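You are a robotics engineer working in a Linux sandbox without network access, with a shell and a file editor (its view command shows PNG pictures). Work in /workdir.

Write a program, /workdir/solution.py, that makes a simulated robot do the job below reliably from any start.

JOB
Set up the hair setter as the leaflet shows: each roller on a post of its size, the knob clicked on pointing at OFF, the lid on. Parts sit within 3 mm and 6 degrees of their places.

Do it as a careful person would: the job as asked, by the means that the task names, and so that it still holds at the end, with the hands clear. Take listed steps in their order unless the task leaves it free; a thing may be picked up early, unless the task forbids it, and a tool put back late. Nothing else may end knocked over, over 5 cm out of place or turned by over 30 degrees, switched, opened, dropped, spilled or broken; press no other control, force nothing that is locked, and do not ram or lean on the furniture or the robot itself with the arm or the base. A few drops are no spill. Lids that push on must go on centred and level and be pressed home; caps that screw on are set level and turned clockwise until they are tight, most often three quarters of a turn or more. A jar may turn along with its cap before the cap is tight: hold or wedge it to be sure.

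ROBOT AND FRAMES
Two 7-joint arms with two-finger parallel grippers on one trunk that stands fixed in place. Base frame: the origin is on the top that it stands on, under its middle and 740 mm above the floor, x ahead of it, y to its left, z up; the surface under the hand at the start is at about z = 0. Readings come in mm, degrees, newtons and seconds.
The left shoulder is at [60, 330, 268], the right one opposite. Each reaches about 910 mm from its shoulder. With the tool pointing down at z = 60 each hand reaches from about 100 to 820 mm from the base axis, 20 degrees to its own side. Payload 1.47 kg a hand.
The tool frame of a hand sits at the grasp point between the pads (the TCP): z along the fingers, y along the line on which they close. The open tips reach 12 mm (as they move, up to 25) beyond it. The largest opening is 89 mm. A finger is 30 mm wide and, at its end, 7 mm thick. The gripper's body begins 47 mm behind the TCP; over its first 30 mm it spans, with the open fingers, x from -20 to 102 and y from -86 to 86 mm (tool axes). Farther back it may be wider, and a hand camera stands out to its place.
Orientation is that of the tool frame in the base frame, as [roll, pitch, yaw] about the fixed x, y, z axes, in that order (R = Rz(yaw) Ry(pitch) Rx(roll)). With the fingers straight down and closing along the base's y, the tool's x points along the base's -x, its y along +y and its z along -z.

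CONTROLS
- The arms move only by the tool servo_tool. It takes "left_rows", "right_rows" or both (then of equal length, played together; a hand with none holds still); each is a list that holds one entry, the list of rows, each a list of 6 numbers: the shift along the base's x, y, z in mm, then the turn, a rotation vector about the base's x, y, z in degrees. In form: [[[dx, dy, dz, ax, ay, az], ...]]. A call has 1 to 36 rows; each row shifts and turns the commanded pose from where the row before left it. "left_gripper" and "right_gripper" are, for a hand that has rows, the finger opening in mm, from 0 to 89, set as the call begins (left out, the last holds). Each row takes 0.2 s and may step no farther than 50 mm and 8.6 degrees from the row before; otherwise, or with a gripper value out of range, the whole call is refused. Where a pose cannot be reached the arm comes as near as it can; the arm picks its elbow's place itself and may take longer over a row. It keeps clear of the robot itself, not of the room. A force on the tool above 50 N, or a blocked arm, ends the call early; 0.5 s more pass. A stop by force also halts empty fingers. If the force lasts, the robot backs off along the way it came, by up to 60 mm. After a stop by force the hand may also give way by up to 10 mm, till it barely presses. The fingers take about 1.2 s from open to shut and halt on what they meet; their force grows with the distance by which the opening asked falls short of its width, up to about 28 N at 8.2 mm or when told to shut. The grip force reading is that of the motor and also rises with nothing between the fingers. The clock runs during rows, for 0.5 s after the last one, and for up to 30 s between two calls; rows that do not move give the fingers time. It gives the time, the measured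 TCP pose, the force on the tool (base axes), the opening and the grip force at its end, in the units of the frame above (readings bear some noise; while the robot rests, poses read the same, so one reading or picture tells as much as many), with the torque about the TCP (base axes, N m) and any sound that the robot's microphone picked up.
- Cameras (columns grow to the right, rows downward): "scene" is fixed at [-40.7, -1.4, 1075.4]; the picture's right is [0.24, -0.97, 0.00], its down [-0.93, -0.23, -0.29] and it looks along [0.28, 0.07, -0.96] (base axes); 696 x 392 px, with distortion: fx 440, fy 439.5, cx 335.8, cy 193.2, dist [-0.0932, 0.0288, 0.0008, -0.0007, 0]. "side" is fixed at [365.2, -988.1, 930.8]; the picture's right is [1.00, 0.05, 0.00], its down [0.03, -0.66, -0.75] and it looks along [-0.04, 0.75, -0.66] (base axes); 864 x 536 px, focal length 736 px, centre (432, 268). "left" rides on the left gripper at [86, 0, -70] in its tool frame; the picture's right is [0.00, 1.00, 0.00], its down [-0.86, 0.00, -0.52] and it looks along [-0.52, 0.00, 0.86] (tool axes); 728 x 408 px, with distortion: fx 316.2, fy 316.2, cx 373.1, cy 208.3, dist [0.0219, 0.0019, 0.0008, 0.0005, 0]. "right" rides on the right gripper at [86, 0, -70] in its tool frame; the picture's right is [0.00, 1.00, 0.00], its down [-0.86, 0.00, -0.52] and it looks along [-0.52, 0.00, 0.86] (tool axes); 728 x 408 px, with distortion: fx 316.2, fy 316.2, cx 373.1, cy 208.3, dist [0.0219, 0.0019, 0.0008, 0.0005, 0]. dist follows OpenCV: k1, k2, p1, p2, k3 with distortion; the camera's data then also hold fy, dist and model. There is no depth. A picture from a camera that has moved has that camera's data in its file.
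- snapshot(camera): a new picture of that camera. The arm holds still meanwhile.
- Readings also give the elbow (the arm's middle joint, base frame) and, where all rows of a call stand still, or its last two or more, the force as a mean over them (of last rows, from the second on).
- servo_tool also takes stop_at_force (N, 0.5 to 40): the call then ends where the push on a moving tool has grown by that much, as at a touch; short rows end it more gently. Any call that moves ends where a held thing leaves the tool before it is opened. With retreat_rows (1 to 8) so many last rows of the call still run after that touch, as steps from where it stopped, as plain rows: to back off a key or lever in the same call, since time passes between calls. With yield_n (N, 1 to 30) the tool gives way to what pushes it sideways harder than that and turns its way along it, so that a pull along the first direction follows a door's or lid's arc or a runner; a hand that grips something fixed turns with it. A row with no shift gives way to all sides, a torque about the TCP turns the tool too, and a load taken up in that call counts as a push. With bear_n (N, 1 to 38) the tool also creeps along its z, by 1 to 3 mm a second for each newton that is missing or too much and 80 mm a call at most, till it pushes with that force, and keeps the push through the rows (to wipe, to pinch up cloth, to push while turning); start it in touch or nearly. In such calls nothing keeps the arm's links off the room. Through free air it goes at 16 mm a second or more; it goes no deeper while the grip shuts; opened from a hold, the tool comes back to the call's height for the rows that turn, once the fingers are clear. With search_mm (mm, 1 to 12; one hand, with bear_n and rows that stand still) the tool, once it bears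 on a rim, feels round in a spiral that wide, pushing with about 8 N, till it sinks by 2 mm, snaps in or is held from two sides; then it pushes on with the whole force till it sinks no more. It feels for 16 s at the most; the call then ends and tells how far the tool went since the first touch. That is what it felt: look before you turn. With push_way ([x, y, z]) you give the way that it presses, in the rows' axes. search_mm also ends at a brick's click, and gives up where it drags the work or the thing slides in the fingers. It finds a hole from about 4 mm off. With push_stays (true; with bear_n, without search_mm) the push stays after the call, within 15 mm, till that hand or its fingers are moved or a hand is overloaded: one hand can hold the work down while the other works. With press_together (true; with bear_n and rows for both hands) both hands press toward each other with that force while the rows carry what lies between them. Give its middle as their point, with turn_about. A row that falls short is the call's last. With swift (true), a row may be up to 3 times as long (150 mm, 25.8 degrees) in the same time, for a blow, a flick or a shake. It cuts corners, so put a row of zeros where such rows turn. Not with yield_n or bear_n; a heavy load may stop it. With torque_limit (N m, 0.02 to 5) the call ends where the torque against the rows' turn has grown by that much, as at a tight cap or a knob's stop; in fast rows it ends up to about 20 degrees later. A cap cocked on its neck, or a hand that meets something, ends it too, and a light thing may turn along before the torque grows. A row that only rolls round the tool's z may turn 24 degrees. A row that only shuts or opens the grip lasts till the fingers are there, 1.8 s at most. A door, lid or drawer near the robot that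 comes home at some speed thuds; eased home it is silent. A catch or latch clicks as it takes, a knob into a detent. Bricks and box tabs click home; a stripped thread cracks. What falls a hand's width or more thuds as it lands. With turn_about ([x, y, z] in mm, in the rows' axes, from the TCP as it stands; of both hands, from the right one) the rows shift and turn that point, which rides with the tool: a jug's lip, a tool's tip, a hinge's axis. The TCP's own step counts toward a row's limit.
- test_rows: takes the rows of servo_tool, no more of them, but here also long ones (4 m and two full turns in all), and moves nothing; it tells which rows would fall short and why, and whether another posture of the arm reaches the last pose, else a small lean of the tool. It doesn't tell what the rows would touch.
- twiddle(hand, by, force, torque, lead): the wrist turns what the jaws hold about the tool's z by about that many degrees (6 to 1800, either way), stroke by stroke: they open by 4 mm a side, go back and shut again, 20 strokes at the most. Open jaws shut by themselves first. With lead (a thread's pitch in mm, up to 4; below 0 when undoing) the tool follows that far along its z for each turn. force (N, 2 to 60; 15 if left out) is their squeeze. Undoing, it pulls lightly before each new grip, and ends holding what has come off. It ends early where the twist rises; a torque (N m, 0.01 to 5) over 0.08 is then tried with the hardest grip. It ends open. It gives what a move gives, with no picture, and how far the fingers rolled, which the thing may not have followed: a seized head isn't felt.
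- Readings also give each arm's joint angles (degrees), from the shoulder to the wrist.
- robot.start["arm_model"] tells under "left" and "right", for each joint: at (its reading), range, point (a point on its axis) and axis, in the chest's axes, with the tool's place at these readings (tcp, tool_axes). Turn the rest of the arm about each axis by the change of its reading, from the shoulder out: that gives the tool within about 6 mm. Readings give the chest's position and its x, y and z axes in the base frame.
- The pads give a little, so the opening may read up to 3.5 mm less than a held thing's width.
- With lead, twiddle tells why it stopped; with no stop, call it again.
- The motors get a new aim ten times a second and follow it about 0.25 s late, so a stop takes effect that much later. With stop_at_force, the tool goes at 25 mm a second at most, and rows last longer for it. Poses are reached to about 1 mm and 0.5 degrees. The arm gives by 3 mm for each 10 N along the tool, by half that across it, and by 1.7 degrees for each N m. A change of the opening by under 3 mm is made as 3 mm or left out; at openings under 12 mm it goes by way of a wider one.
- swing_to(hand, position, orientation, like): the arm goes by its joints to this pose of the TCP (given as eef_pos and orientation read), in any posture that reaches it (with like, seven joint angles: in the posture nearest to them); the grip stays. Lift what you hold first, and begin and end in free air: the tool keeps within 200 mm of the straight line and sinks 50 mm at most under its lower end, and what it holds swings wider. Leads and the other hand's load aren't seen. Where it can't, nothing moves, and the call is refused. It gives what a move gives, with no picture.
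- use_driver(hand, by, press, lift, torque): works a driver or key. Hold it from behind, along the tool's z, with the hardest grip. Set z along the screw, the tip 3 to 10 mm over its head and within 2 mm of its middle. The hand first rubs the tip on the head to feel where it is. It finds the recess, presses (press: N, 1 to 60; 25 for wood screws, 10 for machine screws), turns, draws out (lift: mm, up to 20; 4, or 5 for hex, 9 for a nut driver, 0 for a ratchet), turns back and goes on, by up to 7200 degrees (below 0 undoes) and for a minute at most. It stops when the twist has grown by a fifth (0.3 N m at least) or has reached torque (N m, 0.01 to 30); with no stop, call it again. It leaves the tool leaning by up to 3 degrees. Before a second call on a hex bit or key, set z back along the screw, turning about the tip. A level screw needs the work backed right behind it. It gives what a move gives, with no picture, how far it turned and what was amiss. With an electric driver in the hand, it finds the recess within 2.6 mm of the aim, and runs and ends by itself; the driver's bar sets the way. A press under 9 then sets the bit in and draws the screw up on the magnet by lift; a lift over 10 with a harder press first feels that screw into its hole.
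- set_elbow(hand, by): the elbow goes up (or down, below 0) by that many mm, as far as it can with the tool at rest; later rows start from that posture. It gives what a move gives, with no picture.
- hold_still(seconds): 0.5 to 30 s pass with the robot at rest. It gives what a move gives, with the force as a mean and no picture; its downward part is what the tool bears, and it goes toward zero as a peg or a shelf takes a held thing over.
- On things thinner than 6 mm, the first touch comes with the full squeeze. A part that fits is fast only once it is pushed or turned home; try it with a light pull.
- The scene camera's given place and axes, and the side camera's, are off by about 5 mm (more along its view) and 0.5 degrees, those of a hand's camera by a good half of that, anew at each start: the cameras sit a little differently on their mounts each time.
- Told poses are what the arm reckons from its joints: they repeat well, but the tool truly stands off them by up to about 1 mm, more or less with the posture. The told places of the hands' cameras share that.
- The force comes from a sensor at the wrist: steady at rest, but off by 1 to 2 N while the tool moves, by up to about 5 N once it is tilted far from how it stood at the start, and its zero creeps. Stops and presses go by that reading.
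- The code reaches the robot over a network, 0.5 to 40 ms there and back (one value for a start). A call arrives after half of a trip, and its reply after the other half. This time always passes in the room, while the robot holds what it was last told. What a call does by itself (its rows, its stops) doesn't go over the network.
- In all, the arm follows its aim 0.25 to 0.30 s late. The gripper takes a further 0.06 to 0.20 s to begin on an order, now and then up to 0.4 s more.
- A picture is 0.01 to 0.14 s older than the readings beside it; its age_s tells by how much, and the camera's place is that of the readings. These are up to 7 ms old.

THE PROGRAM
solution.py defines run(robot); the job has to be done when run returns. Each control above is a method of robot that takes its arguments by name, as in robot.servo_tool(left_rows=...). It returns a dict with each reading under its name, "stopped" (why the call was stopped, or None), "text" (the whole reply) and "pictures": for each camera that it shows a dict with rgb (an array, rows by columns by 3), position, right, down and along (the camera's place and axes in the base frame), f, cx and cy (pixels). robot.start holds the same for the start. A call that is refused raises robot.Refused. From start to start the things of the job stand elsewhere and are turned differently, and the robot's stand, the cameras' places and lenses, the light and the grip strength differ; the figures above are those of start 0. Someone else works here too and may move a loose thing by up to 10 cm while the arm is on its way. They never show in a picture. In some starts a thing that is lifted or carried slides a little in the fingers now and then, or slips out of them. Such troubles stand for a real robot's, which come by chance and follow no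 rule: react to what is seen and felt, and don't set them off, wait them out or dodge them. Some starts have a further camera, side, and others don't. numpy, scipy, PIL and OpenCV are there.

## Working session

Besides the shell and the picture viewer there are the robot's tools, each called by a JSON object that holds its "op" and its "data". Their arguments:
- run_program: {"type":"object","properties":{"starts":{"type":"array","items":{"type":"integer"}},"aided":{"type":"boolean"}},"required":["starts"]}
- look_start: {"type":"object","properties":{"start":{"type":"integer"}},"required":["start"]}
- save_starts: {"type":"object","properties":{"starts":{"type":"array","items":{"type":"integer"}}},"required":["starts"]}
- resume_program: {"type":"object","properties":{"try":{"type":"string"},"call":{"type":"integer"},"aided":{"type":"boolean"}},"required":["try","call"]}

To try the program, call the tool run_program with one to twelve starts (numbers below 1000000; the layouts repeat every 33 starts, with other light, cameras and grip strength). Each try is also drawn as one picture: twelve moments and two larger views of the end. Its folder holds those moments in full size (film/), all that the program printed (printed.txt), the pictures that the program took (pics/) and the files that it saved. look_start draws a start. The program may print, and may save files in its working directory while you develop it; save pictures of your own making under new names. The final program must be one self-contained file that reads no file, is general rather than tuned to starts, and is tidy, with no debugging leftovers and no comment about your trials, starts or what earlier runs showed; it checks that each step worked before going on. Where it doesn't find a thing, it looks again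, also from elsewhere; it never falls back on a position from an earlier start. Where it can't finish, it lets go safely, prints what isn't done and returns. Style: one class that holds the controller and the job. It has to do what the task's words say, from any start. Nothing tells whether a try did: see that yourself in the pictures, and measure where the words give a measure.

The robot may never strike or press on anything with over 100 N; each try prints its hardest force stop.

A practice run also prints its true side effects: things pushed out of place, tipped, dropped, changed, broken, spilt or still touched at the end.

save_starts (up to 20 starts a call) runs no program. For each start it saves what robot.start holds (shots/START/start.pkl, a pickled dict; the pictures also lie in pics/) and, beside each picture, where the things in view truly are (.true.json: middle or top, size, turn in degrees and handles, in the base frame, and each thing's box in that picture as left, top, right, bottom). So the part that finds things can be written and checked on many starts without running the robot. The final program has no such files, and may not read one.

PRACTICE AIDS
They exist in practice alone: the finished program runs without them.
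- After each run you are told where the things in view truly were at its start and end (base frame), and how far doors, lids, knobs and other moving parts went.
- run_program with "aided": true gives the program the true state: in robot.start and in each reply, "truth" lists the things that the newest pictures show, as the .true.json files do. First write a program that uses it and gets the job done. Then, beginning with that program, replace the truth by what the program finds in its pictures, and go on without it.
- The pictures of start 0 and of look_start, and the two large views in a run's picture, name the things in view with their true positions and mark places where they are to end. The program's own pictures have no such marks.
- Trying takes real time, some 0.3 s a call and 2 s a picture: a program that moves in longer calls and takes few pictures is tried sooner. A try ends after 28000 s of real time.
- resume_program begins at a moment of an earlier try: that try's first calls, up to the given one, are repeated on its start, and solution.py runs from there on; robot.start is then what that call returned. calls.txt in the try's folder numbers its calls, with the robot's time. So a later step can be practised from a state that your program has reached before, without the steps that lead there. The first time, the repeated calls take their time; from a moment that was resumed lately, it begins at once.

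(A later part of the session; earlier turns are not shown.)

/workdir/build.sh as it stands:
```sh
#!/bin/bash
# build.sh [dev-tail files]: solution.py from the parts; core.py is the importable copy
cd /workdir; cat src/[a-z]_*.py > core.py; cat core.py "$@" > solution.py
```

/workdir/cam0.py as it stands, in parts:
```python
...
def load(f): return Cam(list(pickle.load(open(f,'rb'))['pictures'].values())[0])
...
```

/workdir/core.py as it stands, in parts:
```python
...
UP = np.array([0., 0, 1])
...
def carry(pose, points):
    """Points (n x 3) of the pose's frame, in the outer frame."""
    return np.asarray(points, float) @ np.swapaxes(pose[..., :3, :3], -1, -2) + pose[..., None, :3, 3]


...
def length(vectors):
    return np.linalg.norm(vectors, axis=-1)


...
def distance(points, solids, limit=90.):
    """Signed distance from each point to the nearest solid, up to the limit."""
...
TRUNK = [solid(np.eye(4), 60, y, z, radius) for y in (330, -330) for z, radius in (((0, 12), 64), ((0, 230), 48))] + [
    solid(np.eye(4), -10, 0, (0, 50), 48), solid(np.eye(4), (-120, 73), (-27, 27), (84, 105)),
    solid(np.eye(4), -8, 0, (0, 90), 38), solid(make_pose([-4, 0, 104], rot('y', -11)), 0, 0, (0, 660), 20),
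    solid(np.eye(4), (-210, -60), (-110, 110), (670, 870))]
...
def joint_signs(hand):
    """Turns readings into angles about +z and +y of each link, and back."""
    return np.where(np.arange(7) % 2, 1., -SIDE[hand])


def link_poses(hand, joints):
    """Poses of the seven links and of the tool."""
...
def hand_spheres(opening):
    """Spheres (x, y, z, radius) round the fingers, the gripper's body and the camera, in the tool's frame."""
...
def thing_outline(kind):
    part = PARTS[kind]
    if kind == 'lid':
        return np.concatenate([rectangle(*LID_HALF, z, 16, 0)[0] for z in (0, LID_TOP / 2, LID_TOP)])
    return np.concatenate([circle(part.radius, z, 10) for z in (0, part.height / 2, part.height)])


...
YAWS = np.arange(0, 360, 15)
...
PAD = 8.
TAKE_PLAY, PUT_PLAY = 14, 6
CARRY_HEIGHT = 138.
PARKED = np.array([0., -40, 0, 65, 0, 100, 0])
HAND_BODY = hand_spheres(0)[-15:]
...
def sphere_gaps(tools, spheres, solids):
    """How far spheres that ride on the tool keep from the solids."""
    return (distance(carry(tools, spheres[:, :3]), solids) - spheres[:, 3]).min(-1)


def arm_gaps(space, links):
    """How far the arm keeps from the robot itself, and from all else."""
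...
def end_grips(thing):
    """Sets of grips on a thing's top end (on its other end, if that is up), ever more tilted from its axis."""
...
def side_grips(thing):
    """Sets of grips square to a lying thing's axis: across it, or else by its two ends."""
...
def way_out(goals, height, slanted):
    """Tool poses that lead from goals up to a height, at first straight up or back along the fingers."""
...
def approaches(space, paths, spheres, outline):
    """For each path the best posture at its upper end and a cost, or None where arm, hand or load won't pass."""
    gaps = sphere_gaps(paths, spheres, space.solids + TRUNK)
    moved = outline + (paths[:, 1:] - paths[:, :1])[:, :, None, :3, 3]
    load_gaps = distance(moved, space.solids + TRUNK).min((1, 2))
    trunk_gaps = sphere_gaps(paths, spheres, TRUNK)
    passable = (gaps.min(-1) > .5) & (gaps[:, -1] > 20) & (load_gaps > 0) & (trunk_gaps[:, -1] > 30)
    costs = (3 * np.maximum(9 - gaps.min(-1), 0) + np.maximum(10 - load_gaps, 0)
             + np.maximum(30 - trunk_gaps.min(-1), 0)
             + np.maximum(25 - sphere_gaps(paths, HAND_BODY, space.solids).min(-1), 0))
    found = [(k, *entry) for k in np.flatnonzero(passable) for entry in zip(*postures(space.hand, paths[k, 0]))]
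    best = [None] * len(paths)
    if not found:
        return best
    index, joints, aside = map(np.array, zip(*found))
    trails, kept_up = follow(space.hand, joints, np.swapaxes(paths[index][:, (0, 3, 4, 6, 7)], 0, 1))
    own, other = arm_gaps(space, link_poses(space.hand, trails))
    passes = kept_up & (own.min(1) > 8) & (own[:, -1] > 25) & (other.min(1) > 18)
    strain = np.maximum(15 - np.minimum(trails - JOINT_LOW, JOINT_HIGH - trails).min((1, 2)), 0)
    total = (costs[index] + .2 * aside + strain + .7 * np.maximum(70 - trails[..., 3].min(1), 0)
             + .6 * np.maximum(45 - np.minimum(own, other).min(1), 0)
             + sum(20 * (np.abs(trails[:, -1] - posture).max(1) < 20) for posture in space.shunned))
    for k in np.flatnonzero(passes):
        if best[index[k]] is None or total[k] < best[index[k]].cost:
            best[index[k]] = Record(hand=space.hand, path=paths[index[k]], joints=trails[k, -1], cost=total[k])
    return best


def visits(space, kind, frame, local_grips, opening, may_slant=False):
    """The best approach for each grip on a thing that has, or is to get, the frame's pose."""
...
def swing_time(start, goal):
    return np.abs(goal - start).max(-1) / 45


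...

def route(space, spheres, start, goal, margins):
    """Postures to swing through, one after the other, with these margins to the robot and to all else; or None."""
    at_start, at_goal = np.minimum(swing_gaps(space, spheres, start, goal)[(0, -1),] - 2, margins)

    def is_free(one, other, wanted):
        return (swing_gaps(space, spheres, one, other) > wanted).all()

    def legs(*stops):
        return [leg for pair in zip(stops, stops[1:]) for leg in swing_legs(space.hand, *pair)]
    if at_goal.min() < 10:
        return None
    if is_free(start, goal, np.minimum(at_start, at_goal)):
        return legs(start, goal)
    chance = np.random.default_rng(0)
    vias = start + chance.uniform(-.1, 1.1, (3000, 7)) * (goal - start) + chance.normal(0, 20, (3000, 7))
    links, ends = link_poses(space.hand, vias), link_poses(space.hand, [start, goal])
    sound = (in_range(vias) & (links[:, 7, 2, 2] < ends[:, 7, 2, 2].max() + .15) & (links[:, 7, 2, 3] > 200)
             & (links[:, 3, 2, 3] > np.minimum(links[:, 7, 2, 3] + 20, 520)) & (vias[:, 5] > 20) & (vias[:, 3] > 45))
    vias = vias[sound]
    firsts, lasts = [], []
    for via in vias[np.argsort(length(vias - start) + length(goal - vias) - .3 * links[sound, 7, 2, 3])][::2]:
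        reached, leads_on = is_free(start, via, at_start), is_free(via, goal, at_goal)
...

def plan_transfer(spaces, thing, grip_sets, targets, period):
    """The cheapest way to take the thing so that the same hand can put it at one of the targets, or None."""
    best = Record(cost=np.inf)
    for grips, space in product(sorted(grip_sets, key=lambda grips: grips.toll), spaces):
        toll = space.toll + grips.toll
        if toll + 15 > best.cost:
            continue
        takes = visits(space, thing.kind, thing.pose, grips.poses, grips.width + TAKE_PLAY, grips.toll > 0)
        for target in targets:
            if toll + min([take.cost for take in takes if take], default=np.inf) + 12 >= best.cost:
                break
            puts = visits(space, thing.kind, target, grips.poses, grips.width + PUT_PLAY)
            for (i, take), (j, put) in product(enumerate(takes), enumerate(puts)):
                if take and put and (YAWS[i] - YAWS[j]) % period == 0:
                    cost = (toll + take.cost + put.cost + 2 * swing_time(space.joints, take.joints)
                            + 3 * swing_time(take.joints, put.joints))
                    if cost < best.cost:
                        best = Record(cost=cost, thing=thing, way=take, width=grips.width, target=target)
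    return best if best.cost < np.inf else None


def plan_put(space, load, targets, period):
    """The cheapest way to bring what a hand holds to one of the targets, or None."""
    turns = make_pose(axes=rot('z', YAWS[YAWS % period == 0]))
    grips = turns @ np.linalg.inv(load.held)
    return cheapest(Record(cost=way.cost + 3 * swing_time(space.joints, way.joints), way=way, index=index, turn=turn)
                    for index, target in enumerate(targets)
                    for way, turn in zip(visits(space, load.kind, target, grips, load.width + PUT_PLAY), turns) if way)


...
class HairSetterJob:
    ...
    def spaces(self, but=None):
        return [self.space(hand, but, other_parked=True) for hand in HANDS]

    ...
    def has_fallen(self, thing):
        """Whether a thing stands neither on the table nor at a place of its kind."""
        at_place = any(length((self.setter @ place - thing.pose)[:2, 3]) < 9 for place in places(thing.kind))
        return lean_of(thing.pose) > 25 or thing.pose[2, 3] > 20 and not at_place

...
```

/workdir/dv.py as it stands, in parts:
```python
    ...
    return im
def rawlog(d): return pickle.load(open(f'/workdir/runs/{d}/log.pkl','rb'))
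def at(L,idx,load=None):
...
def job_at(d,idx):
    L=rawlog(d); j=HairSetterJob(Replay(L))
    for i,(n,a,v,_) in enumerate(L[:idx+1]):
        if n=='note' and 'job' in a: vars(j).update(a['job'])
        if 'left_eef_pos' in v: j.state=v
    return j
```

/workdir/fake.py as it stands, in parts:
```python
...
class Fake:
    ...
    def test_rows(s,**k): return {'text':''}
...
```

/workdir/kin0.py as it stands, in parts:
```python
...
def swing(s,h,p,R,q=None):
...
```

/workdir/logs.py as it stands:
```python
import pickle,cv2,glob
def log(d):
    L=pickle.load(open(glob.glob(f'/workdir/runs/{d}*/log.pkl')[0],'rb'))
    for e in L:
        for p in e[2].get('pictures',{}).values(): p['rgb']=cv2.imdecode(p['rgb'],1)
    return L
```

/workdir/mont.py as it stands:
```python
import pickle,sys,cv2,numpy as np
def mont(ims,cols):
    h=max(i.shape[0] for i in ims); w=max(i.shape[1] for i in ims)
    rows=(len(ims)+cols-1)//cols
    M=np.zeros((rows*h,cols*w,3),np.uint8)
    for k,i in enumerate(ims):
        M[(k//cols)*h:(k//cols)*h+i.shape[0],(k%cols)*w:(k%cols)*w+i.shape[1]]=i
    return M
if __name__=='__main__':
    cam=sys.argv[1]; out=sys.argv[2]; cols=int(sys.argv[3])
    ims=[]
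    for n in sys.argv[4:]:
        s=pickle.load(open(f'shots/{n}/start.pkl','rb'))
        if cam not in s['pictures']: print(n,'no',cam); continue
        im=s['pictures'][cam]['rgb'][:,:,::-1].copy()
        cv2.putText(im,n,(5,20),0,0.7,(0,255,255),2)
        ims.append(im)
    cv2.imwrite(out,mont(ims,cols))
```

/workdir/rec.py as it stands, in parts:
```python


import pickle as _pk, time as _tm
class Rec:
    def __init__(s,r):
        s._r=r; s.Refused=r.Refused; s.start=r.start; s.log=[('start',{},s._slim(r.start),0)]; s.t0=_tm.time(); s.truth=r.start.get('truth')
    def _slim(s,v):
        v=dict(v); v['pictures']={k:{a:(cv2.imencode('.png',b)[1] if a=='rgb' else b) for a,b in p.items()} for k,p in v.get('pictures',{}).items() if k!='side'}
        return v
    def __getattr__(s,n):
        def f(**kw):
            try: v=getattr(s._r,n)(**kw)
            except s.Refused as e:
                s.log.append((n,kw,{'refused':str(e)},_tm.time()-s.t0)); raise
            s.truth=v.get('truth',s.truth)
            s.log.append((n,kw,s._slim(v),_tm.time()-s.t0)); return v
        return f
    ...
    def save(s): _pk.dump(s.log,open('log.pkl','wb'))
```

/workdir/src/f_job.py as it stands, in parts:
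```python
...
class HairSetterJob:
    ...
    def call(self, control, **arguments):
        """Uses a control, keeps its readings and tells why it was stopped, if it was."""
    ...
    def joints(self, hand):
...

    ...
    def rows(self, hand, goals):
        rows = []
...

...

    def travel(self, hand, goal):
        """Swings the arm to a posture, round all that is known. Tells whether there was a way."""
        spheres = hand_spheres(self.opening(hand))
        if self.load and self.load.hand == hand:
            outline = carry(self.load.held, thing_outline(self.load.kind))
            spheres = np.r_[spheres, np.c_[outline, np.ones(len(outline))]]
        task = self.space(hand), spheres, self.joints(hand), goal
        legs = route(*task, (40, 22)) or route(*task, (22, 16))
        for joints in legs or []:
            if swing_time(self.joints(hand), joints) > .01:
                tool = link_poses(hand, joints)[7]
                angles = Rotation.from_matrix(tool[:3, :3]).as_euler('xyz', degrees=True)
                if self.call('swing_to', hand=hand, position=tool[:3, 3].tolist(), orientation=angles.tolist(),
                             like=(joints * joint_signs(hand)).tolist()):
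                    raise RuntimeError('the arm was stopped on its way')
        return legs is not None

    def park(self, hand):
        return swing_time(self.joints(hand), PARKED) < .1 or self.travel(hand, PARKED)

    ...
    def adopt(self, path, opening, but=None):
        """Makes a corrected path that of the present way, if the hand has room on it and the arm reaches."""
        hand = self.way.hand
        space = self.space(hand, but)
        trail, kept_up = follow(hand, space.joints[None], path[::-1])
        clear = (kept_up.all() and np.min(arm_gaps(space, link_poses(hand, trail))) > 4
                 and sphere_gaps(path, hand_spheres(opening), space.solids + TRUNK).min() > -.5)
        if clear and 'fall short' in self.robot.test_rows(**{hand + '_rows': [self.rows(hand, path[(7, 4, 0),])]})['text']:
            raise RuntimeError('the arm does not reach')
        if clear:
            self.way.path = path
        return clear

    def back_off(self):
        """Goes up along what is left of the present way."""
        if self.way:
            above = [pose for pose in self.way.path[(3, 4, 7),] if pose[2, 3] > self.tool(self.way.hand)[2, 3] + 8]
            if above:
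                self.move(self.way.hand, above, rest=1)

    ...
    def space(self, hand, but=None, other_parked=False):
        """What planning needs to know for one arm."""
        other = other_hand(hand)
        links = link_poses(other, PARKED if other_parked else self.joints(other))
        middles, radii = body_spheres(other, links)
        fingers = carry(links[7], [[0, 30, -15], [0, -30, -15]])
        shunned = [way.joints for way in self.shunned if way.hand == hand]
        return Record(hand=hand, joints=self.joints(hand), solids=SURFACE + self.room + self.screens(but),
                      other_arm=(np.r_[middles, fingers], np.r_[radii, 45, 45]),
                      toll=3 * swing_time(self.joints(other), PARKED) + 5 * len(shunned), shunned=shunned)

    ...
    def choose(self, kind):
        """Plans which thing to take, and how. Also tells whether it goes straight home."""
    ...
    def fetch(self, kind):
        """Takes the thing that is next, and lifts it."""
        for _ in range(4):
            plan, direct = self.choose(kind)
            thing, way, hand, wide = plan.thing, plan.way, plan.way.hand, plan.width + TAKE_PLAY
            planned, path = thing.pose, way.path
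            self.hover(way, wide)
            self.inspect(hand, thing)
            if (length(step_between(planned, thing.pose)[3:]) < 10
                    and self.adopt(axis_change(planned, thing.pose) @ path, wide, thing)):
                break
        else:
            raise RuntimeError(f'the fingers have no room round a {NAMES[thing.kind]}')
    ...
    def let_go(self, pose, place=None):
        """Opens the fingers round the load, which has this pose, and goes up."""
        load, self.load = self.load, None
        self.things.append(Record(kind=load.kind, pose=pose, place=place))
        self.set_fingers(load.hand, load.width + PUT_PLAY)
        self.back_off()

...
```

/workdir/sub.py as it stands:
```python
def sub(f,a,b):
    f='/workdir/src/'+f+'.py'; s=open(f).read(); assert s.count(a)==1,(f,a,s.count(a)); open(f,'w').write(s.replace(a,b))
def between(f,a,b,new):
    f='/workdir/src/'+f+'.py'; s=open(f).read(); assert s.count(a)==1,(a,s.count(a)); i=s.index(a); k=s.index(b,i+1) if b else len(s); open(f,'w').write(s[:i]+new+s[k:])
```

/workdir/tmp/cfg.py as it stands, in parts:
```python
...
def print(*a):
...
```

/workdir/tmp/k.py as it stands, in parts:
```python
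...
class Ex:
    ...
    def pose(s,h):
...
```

```bash
cd /workdir; cp -r src tmp/src_v2; cat > tmp/ed.py <<'E'
import sys; sys.path.insert(0,'/workdir')
from sub import *
sub('e_plan','TAKE_PLAY, PUT_PLAY = 14, 6\n','WIDE_PLAY, TIGHT_PLAY = 14, 6\n')
between('e_plan','def plan_transfer','def plan_put','''def plan_transfer(spaces, thing, grip_sets, targets, period):
    """The cheapest way to take the thing so that the same hand can put it at one of the targets, or None."""
    options = [(space.toll + grips.toll + 3 * (WIDE_PLAY - play), space, grips, grips.width + play)
               for grips, space, play in product(grip_sets, spaces, (WIDE_PLAY, TIGHT_PLAY))]
    best = Record(cost=np.inf)
    for toll, space, grips, opening in sorted(options, key=lambda option: option[0]):
        if toll + 15 > best.cost:
            break
        takes = visits(space, thing.kind, thing.pose, grips.poses, opening, grips.toll > 0)
        for target in targets:
            if toll + min([take.cost for take in takes if take], default=np.inf) + 12 >= best.cost:
                break
            puts = visits(space, thing.kind, target, grips.poses, grips.width + TIGHT_PLAY)
            for (i, take), (j, put) in product(enumerate(takes), enumerate(puts)):
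                if take and put and (YAWS[i] - YAWS[j]) % period == 0:
                    cost = (toll + take.cost + put.cost + 2 * swing_time(space.joints, take.joints)
                            + 3 * swing_time(take.joints, put.joints))
                    if cost < best.cost:
                        best = Record(cost=cost, thing=thing, target=target, way=take, width=grips.width,
                                      opening=opening)
    return best if best.cost < np.inf else None


''')
sub('e_plan','load.width + PUT_PLAY), turns) if way)','load.width + TIGHT_PLAY), turns)\n                    if way)')
sub('e_plan','''def route(space, spheres, start, goal, margins):
    """Postures to swing through, one after the other, with these margins to the robot and to all else; or None."""
''','''def route(space, spheres, goal, margins, variant):
    """Postures to swing through, one after the other, with these margins to the robot and to all else; or None.

    Only variant 0 may be the straight swing."""
    start = space.joints
''')
sub('e_plan','    if is_free(start, goal, np.minimum(at_start, at_goal)):','    if not variant and is_free(start, goal, np.minimum(at_start, at_goal)):')
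sub('e_plan','default_rng(0)','default_rng(variant)')
sub('e_plan','''             + np.maximum(25 - sphere_gaps(paths, HAND_BODY, space.solids).min(-1), 0))
''','''             + np.maximum(25 - sphere_gaps(paths, HAND_BODY, space.solids).min(-1), 0)
             + sum(12 * (length(carry(paths[:, 0] - way.path[0], [-100 * UP])[:, 0]) < 20) for way in space.shunned))
''')
sub('e_plan','sum(20 * (np.abs(trails[:, -1] - posture).max(1) < 20) for posture in space.shunned))','sum(20 * (np.abs(trails[:, -1] - way.joints).max(1) < 20) for way in space.shunned))')
sub('f_job','[way.joints for way in self.shunned if way.hand == hand]','[way for way in self.shunned if way.hand == hand]')
between('f_job','    def travel(self','    def park(','''    def swing(self, hand, joints):
        """Swings the arm straight to a posture. Tells whether the robot agreed to."""
        if swing_time(self.joints(hand), joints) < .01:
            return True
        tool = link_poses(hand, joints)[7]
        angles = Rotation.from_matrix(tool[:3, :3]).as_euler('xyz', degrees=True)
        try:
            stopped = self.call('swing_to', hand=hand, position=tool[:3, 3].tolist(), orientation=angles.tolist(),
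                                like=(joints * joint_signs(hand)).tolist())
        except self.robot.Refused:
            return False
        if stopped:
            raise RuntimeError('the arm was stopped on its way')
        return True

    def travel(self, hand, goal):
        """Brings the arm to a posture, round all that is known. Tells whether there was a way."""
        spheres = hand_spheres(self.opening(hand))
        if self.load and self.load.hand == hand:
            outline = carry(self.load.held, thing_outline(self.load.kind))
            spheres = np.r_[spheres, np.c_[outline, np.ones(len(outline))]]
        for variant, margins in product(range(2), ((40, 22), (22, 16))):
            legs = route(self.space(hand), spheres, goal, margins, variant)
            if legs and all(self.swing(hand, joints) for joints in legs):
                return True
        return False

''')
between('f_job','''        clear = (kept_up.all() and''','    def back_off','''        if not (kept_up.all() and np.min(arm_gaps(space, link_poses(hand, trail))) > 4
                and sphere_gaps(path, hand_spheres(opening), space.solids + TRUNK).min() > -.5):
            return False
        if 'fall short' in self.robot.test_rows(**{hand + '_rows': [self.rows(hand, path[[7, 4, 0]])]})['text']:
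            self.shunned.append(self.way)
            return False
        self.way.path = path
        return True

''')
sub('f_job','plan.way.hand, plan.width + TAKE_PLAY','plan.way.hand, plan.opening')
s=open('/workdir/src/f_job.py').read().replace('PUT_PLAY','TIGHT_PLAY'); open('/workdir/src/f_job.py','w').write(s)
E
python tmp/ed.py; ./build.sh rec.py dbg_tail.py; cat > tmp/d6.py <<'E'
import sys,time; sys.path.insert(0,'/workdir')
from dv import *
for d,i,k in (('018_start114',870,'small'),('017_start3',700,'small'),('017_start10',828,'small')):
    j=job_at(d,i); j.shunned=[]
    for _ in range(6):
        if not any(map(j.has_fallen,j.things)): break
        t=time.time()
        try: p,direct=j.choose(k)
        except RuntimeError as e: print(d,e,round(time.time()-t)); break
        print(d,round(time.time()-t),direct,p.thing.kind,p.thing.place,p.way.hand,p.width,p.opening,round(p.cost),p.target[:3,3],p.target[:3,2],p.way.path[0,:3,2],flush=True)
        if direct: break
        p.thing.pose=p.target; p.thing.place=None
E
export OMP_NUM_THREADS=1; timeout 550 python tmp/d6.py & timeout 550 python fake.py 4 6 22 0 11 9; wait
```

```text
018_start114 there is no way to bring a small roller home 5
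017_start3 12 False large 3 left 32.0 46.0 36 [480. 460.   0.] [0. 0. 1.] [-0. -0. -1.]
4 cpu 21 swings 43 85s l l l l15 l l r r30 r r r l l l l r 
017_start3 11 False large 2 left 32.0 46.0 37 [360. 580.   0.] [0. 0. 1.] [-0. -0. -1.]
017_start3 11 False medium 1 left 26.0 40.0 28 [180. 600.   0.] [0. 0. 1.] [-0. -0. -1.]
017_start3 11 False large 1 left 32.0 46.0 12 [460. -20.   0.] [0. 0. 1.] [-0. -0. -1.]
017_start3 12 True small None left 21.0 35.0 12 [240.08 118.83  41.91] [0. 0. 1.] [ 0.  0. -1.]
017_start10 2 False medium 0 right 26.0 40.0 23 [400.  80.   0.] [0. 0. 1.] [ 0.  0. -1.]
017_start10 0 False small None right 21.0 35.0 31 [240. 120.   0.] [0. 0. 1.] [ 0.    0.01 -1.  ]
6 cpu 49 swings 49 89s l l l15 l15 l l15 l15 l30 l r r r30 l15 l l15 r 
22 cpu 33 swings 41 73s l l r r15 r r r15 l15 l l l l30 r15 r r r 
0 cpu 29 swings 43 73s l l l l15 l l15 r15 r30 r l l l l30 l l r 
11 cpu 31 swings 48 81s l r l l15 l l r r15 r r r l15 l l l r 
9 cpu 30 swings 43 96s l l l l15 l l l r15 l l l l15 l15 l15 l15 l 
```

```bash
cd /workdir; cat > tmp/e5.py <<'E'
import sys,time; sys.path.insert(0,'/workdir')
from dv import *
j=job_at('018_start114',870); j.shunned=[]
t=[t for t in j.things if j.has_fallen(t)][0]; print(np.linalg.inv(j.setter)@t.pose)
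s=j.spaces(t)[0]
for g in list(side_grips(t))+list(end_grips(t)):
    sph=hand_spheres(g.width+6)
    print(round(g.toll),g.width,[sphere_gaps(way_out(t.pose@g.poses,200,sl),sph,s.solids+TRUNK).min(-1)[[-3,-2,-1,0,1,2,3]] for sl in (0,1)])
E
python tmp/e5.py
```

```text
[[ -0.    -0.77   0.64 186.95]
 [  0.     0.64   0.77  35.01]
 [ -1.     0.     0.     9.97]
 [  0.     0.     0.     1.  ]]
0 21.0 [array([-14.32, -15.43,  -8.81,  -0.08,  -0.67,  -4.48,  -7.55]), array([-27.18, -15.43,  -8.81,  -0.08,  -0.67,  -4.48,  -7.55])]
2 21.0 [array([-9.67, -5.42, -3.02,  3.63, -0.67, -4.49, -7.56]), array([-22.31,  -5.42,  -3.02,   3.63,  -0.67,  -4.49,  -7.56])]
2 21.0 [array([-19.89, -18.61, -11.32,  -6.72,  -5.31,  -4.53,  -7.55]), array([-29.4 , -18.61, -11.91,  -6.72,  -5.31,  -4.53,  -7.55])]
5 21.0 [array([-7.56, -4.49, -0.67,  3.63, -0.67, -4.49, -7.56]), array([-12.34,  -4.49,  -0.67,   3.63,  -0.67,  -4.49,  -7.56])]
5 21.0 [array([-27.8 , -21.08, -17.96, -13.36, -11.95, -11.17,  -9.55]), array([-27.8 , -22.22, -17.96, -13.36, -11.95, -11.17,  -9.55])]
0 21.0 [array([-11.97, -15.43,  -8.81,  -0.08,  -0.67,  -4.48,  -7.55]), array([-14.54, -15.43,  -8.81,  -0.08,  -0.67,  -4.48,  -7.55])]
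2 21.0 [array([-19.89, -18.61, -11.32,  -6.72,  -5.31,  -4.53,  -7.55]), array([-20.31, -18.61, -11.91,  -6.72,  -5.31,  -4.53,  -7.55])]
2 21.0 [array([-7.56, -5.42, -3.02,  3.63, -0.67, -4.49, -7.56]), array([-7.56, -5.42, -3.02,  3.63, -0.67, -4.49, -7.56])]
5 21.0 [array([-27.8 , -21.08, -17.96, -13.36, -11.95, -11.17,  -9.55]), array([-27.8 , -22.22, -17.96, -13.36, -11.95, -11.17,  -9.55])]
5 21.0 [array([-7.56, -4.49, -0.67,  3.63, -0.67, -4.49, -7.56]), array([-7.56, -4.49, -0.67,  3.63, -0.67, -4.49, -7.56])]
10 62.0 [array([-21.66, -18.45, -15.18, -11.09, -11.06, -10.47,  -9.32]), array([-22.23, -19.59, -15.38, -11.09, -11.06, -10.47,  -9.32])]
12 62.0 [array([-18.48, -15.46, -11.85,  -7.64,  -7.73,  -7.48,  -6.88]), array([-19.79, -16.61, -12.44,  -7.64,  -7.73,  -7.48,  -6.88])]
12 62.0 [array([-24.84, -21.43, -18.49, -14.54, -14.39, -13.45, -11.75]), array([-24.84, -21.99, -18.49, -14.54, -14.39, -13.45, -11.75])]
15 62.0 [array([-15.73, -12.47,  -9.73,  -4.2 ,  -4.4 ,  -5.15,  -9.15]), array([-17.35, -13.62,  -9.73,  -4.2 ,  -4.4 ,  -5.15,  -9.15])]
15 62.0 [array([-27.53, -23.61, -21.27, -17.99, -17.72, -16.44, -14.19]), array([-27.53, -24.37, -21.41, -17.99, -17.72, -16.44, -14.19])]
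10 62.0 [array([-21.66, -18.45, -15.18, -11.09, -11.06, -10.47, -12.12]), array([-22.23, -19.59, -15.38, -11.09, -11.06, -10.47, -12.12])]
12 62.0 [array([-24.84, -21.43, -18.49, -14.54, -14.39, -13.45, -11.75]), array([-24.84, -21.99, -18.49, -14.54, -14.39, -13.45, -11.75])]
12 62.0 [array([-18.48, -15.46, -11.85,  -7.64,  -7.73,  -7.48, -15.3 ]), array([-19.79, -16.61, -12.44,  -7.64,  -7.73,  -7.48, -15.3 ])]
15 62.0 [array([-27.53, -23.61, -21.27, -17.99, -17.72, -16.44, -14.19]), array([-27.53, -24.37, -21.41, -17.99, -17.72, -16.44, -14.19])]
15 62.0 [array([-15.73, -12.47,  -9.73,  -4.2 ,  -4.4 ,  -5.15, -18.48]), array([-17.35, -13.62,  -9.73,  -4.2 ,  -4.4 ,  -5.15, -18.48])]
50 21.0 [array([-70.4 , -74.22, -68.42, -71.55, -68.42, -74.22, -70.4 ]), array([-70.4 , -70.49, -72.09, -72.93, -73.07, -72.53, -71.25])]
35 21.0 [array([-52.87, -61.48, -66.9 , -68.74, -66.9 , -61.48, -52.87]), array([-82.51, -77.97, -82.75, -77.44, -66.9 , -61.48, -53.39])]
35 21.0 [array([-81.14, -85.98, -87.25, -84.85, -87.25, -85.98, -81.14]), array([-92.14, -93.83, -93.98, -93.92, -93.98, -93.83, -92.14])]
20 21.0 [array([-29.19, -32.48, -34.55, -35.25, -34.55, -32.48, -29.19]), array([-52.24, -73.01, -73.64, -75.29, -48.81, -37.96, -36.17])]
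20 21.0 [array([-93.71, -91.83, -93.58, -92.63, -93.58, -91.83, -93.71]), array([-93.71, -93.96, -91.87, -85.37, -91.87, -93.96, -93.71])]
5 21.0 [array([-16.85, -14.6 , -13.06, -12.26, -12.14, -12.57, -13.33]), array([-50.15, -53.5 , -49.44, -45.56, -26.43, -13.86, -13.33])]
5 21.0 [array([-93.55, -93.23, -92.01, -91.9 , -92.01, -93.23, -93.55]), array([-91.92, -91.52, -91.86, -91.64, -91.86, -91.52, -91.92])]
10 21.0 [array([-7.07, -5.05, -3.41,  0.27, -0.  , -3.89, -7.07]), array([-16.53, -29.5 , -35.14, -26.11,  -7.67,  -3.89,  -7.07])]
10 21.0 [array([-90.02, -89.68, -90.11, -82.32, -90.11, -89.68, -90.02]), array([-90.02, -87.35, -83.1 , -79.82, -83.1 , -87.35, -90.02])]
```

```bash
cd /workdir; cat > tmp/ed.py <<'E'
import sys; sys.path.insert(0,'/workdir')
from sub import *
sub('e_plan','''    passable = (gaps.min(-1) > .5) & (gaps[:, -1] > 20) & (load_gaps > 0) & (trunk_gaps[:, -1] > 30)
''','''    gap_at_rest = np.clip(distance(outline, space.solids + TRUNK).min(), -5, 0)
    passable = (gaps.min(-1) > .5) & (gaps[:, -1] > 20) & (load_gaps > gap_at_rest - .5) & (trunk_gaps[:, -1] > 30)
''')
E
python tmp/ed.py; ./build.sh rec.py dbg_tail.py; export OMP_NUM_THREADS=1; timeout 550 python tmp/d6.py
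```

```text
018_start114 6 False small None right 21.0 35.0 60 [440.   29.   10.5] [0. 1. 0.] [ 0. -0. -1.]
018_start114 0 False small None left 21.0 35.0 30 [340. 280.   0.] [0. 0. 1.] [-0.   -0.71 -0.71]
017_start3 9 False medium 2 left 26.0 40.0 31 [480. 460.   0.] [0. 0. 1.] [-0. -0. -1.]
017_start3 9 False large 3 left 32.0 46.0 37 [360. 580.   0.] [0. 0. 1.] [-0. -0. -1.]
017_start3 9 False large 2 left 32.0 46.0 22 [180. 600.   0.] [0. 0. 1.] [-0. -0. -1.]
017_start3 9 False medium 1 left 26.0 40.0 24 [460. -20.   0.] [0. 0. 1.] [-0. -0. -1.]
017_start3 8 False large 1 left 32.0 46.0 14 [500. 640.   0.] [0. 0. 1.] [-0. -0. -1.]
017_start3 9 True small None left 21.0 35.0 12 [240.08 118.83  41.91] [0. 0. 1.] [ 0.  0. -1.]
017_start10 2 False medium 0 right 26.0 40.0 23 [400.  80.   0.] [0. 0. 1.] [ 0.  0. -1.]
017_start10 0 False small None right 21.0 35.0 31 [240. 120.   0.] [0. 0. 1.] [ 0.    0.01 -1.  ]
```

```bash
cd /workdir; export OMP_NUM_THREADS=1; (python fake.py $(seq 0 2 32) > tmp/f0.txt 2>&1 &  python fake.py $(seq 1 2 31) > tmp/f1.txt 2>&1; wait); cat tmp/f0.txt tmp/f1.txt
```

```text
0 cpu 28 swings 43 73s l l l l15 l l15 r15 r30 r l l l l30 l l r 
2 cpu 20 swings 43 78s l l r r r r r r r r r l r r r15 r 
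4 cpu 20 swings 43 85s l l l l15 l l r r30 r r r l l l l r 
6 cpu 44 swings 49 89s l l l15 l15 l l15 l15 l30 l r r r30 l15 l l15 r 
8 cpu 29 swings 45 80s l l l l15 l r r l15 l l l l l l r15 r 
10 cpu 19 swings 38 73s l r r r r r r r r r r r15 r r r15 r 
12 cpu 28 swings 47 82s l l r l30 l l r15 l15 l l l l l l l15 r 
14 cpu 24 swings 47 83s l l l15 r30 r r r l l l l l r30 l r r 
16 cpu 29 swings 47 91s r l l l15 l r r l15 l l l l15 l15 l l r 
18 cpu 21 swings 44 74s l l r r15 r r l l15 l l l l l15 l l r 
20 cpu 25 swings 48 84s l r r15 l30 r r r15 r15 r r l l l15 l l r 
22 cpu 30 swings 41 73s l l r r15 r r r15 l15 l l l l30 r15 r r r 
24 cpu 20 swings 44 78s r r l r30 r r r r r r r r l15 l r r 
26 cpu 17 swings 42 76s l l l r r r l l l l l l15 l l l15 r 
28 cpu 23 swings 39 68s l r r r15 r r r15 r r r r r r r r30 r 
30 cpu 17 swings 40 73s l l l l15 l l l l l l l r r r r r 
32 cpu 23 swings 47 92s l l l l15 l l r l15 l l r l30 l l r15 r 
1 cpu 25 swings 48 93s l l r l15 l l l15 l30 l l r r r15 r l r 
3 cpu 27 swings 45 81s l l r l30 l l l15 l30 l l l r r r l l 
5 cpu 20 swings 40 76s l l l l l l l l l l l l15 l30 r r l 
7 cpu 24 swings 41 71s l l r r r r r r15 r r r l r15 r r30 r 
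9 cpu 29 swings 43 96s l l l l15 l l l r15 l l l l15 l15 l15 l15 l 
11 cpu 27 swings 48 81s l r l l15 l l r r15 r r r l15 l l l r 
13 cpu 23 swings 42 74s l l l15 r15 r r r l l l l l l30 l l r 
15 cpu 28 swings 46 86s l r r15 l l l l15 r15 r r r r15 l30 l l r 
17 cpu 25 swings 45 76s r r l r15 r l l l15 l l l l l15 l l r 
19 cpu 25 swings 42 82s l l l r30 r r r l l l l r r15 r r30 r 
21 cpu 22 swings 41 78s l l l l l l l15 l15 l l l l r15 r r l 
23 cpu 22 swings 41 80s l l l15 l30 l l r r r r r l l l r15 r 
25 cpu 21 swings 44 86s l l l l l l r l15 l l l r r30 r r r 
27 cpu 19 swings 44 75s l l l15 l15 l l l r r r r l l l l15 r 
29 cpu 23 swings 39 82s l l l l l l l l l l l l15 l15 l r30 r 
31 cpu 25 swings 47 94s l l r r15 r l l r r r l l l l l15 r 
```

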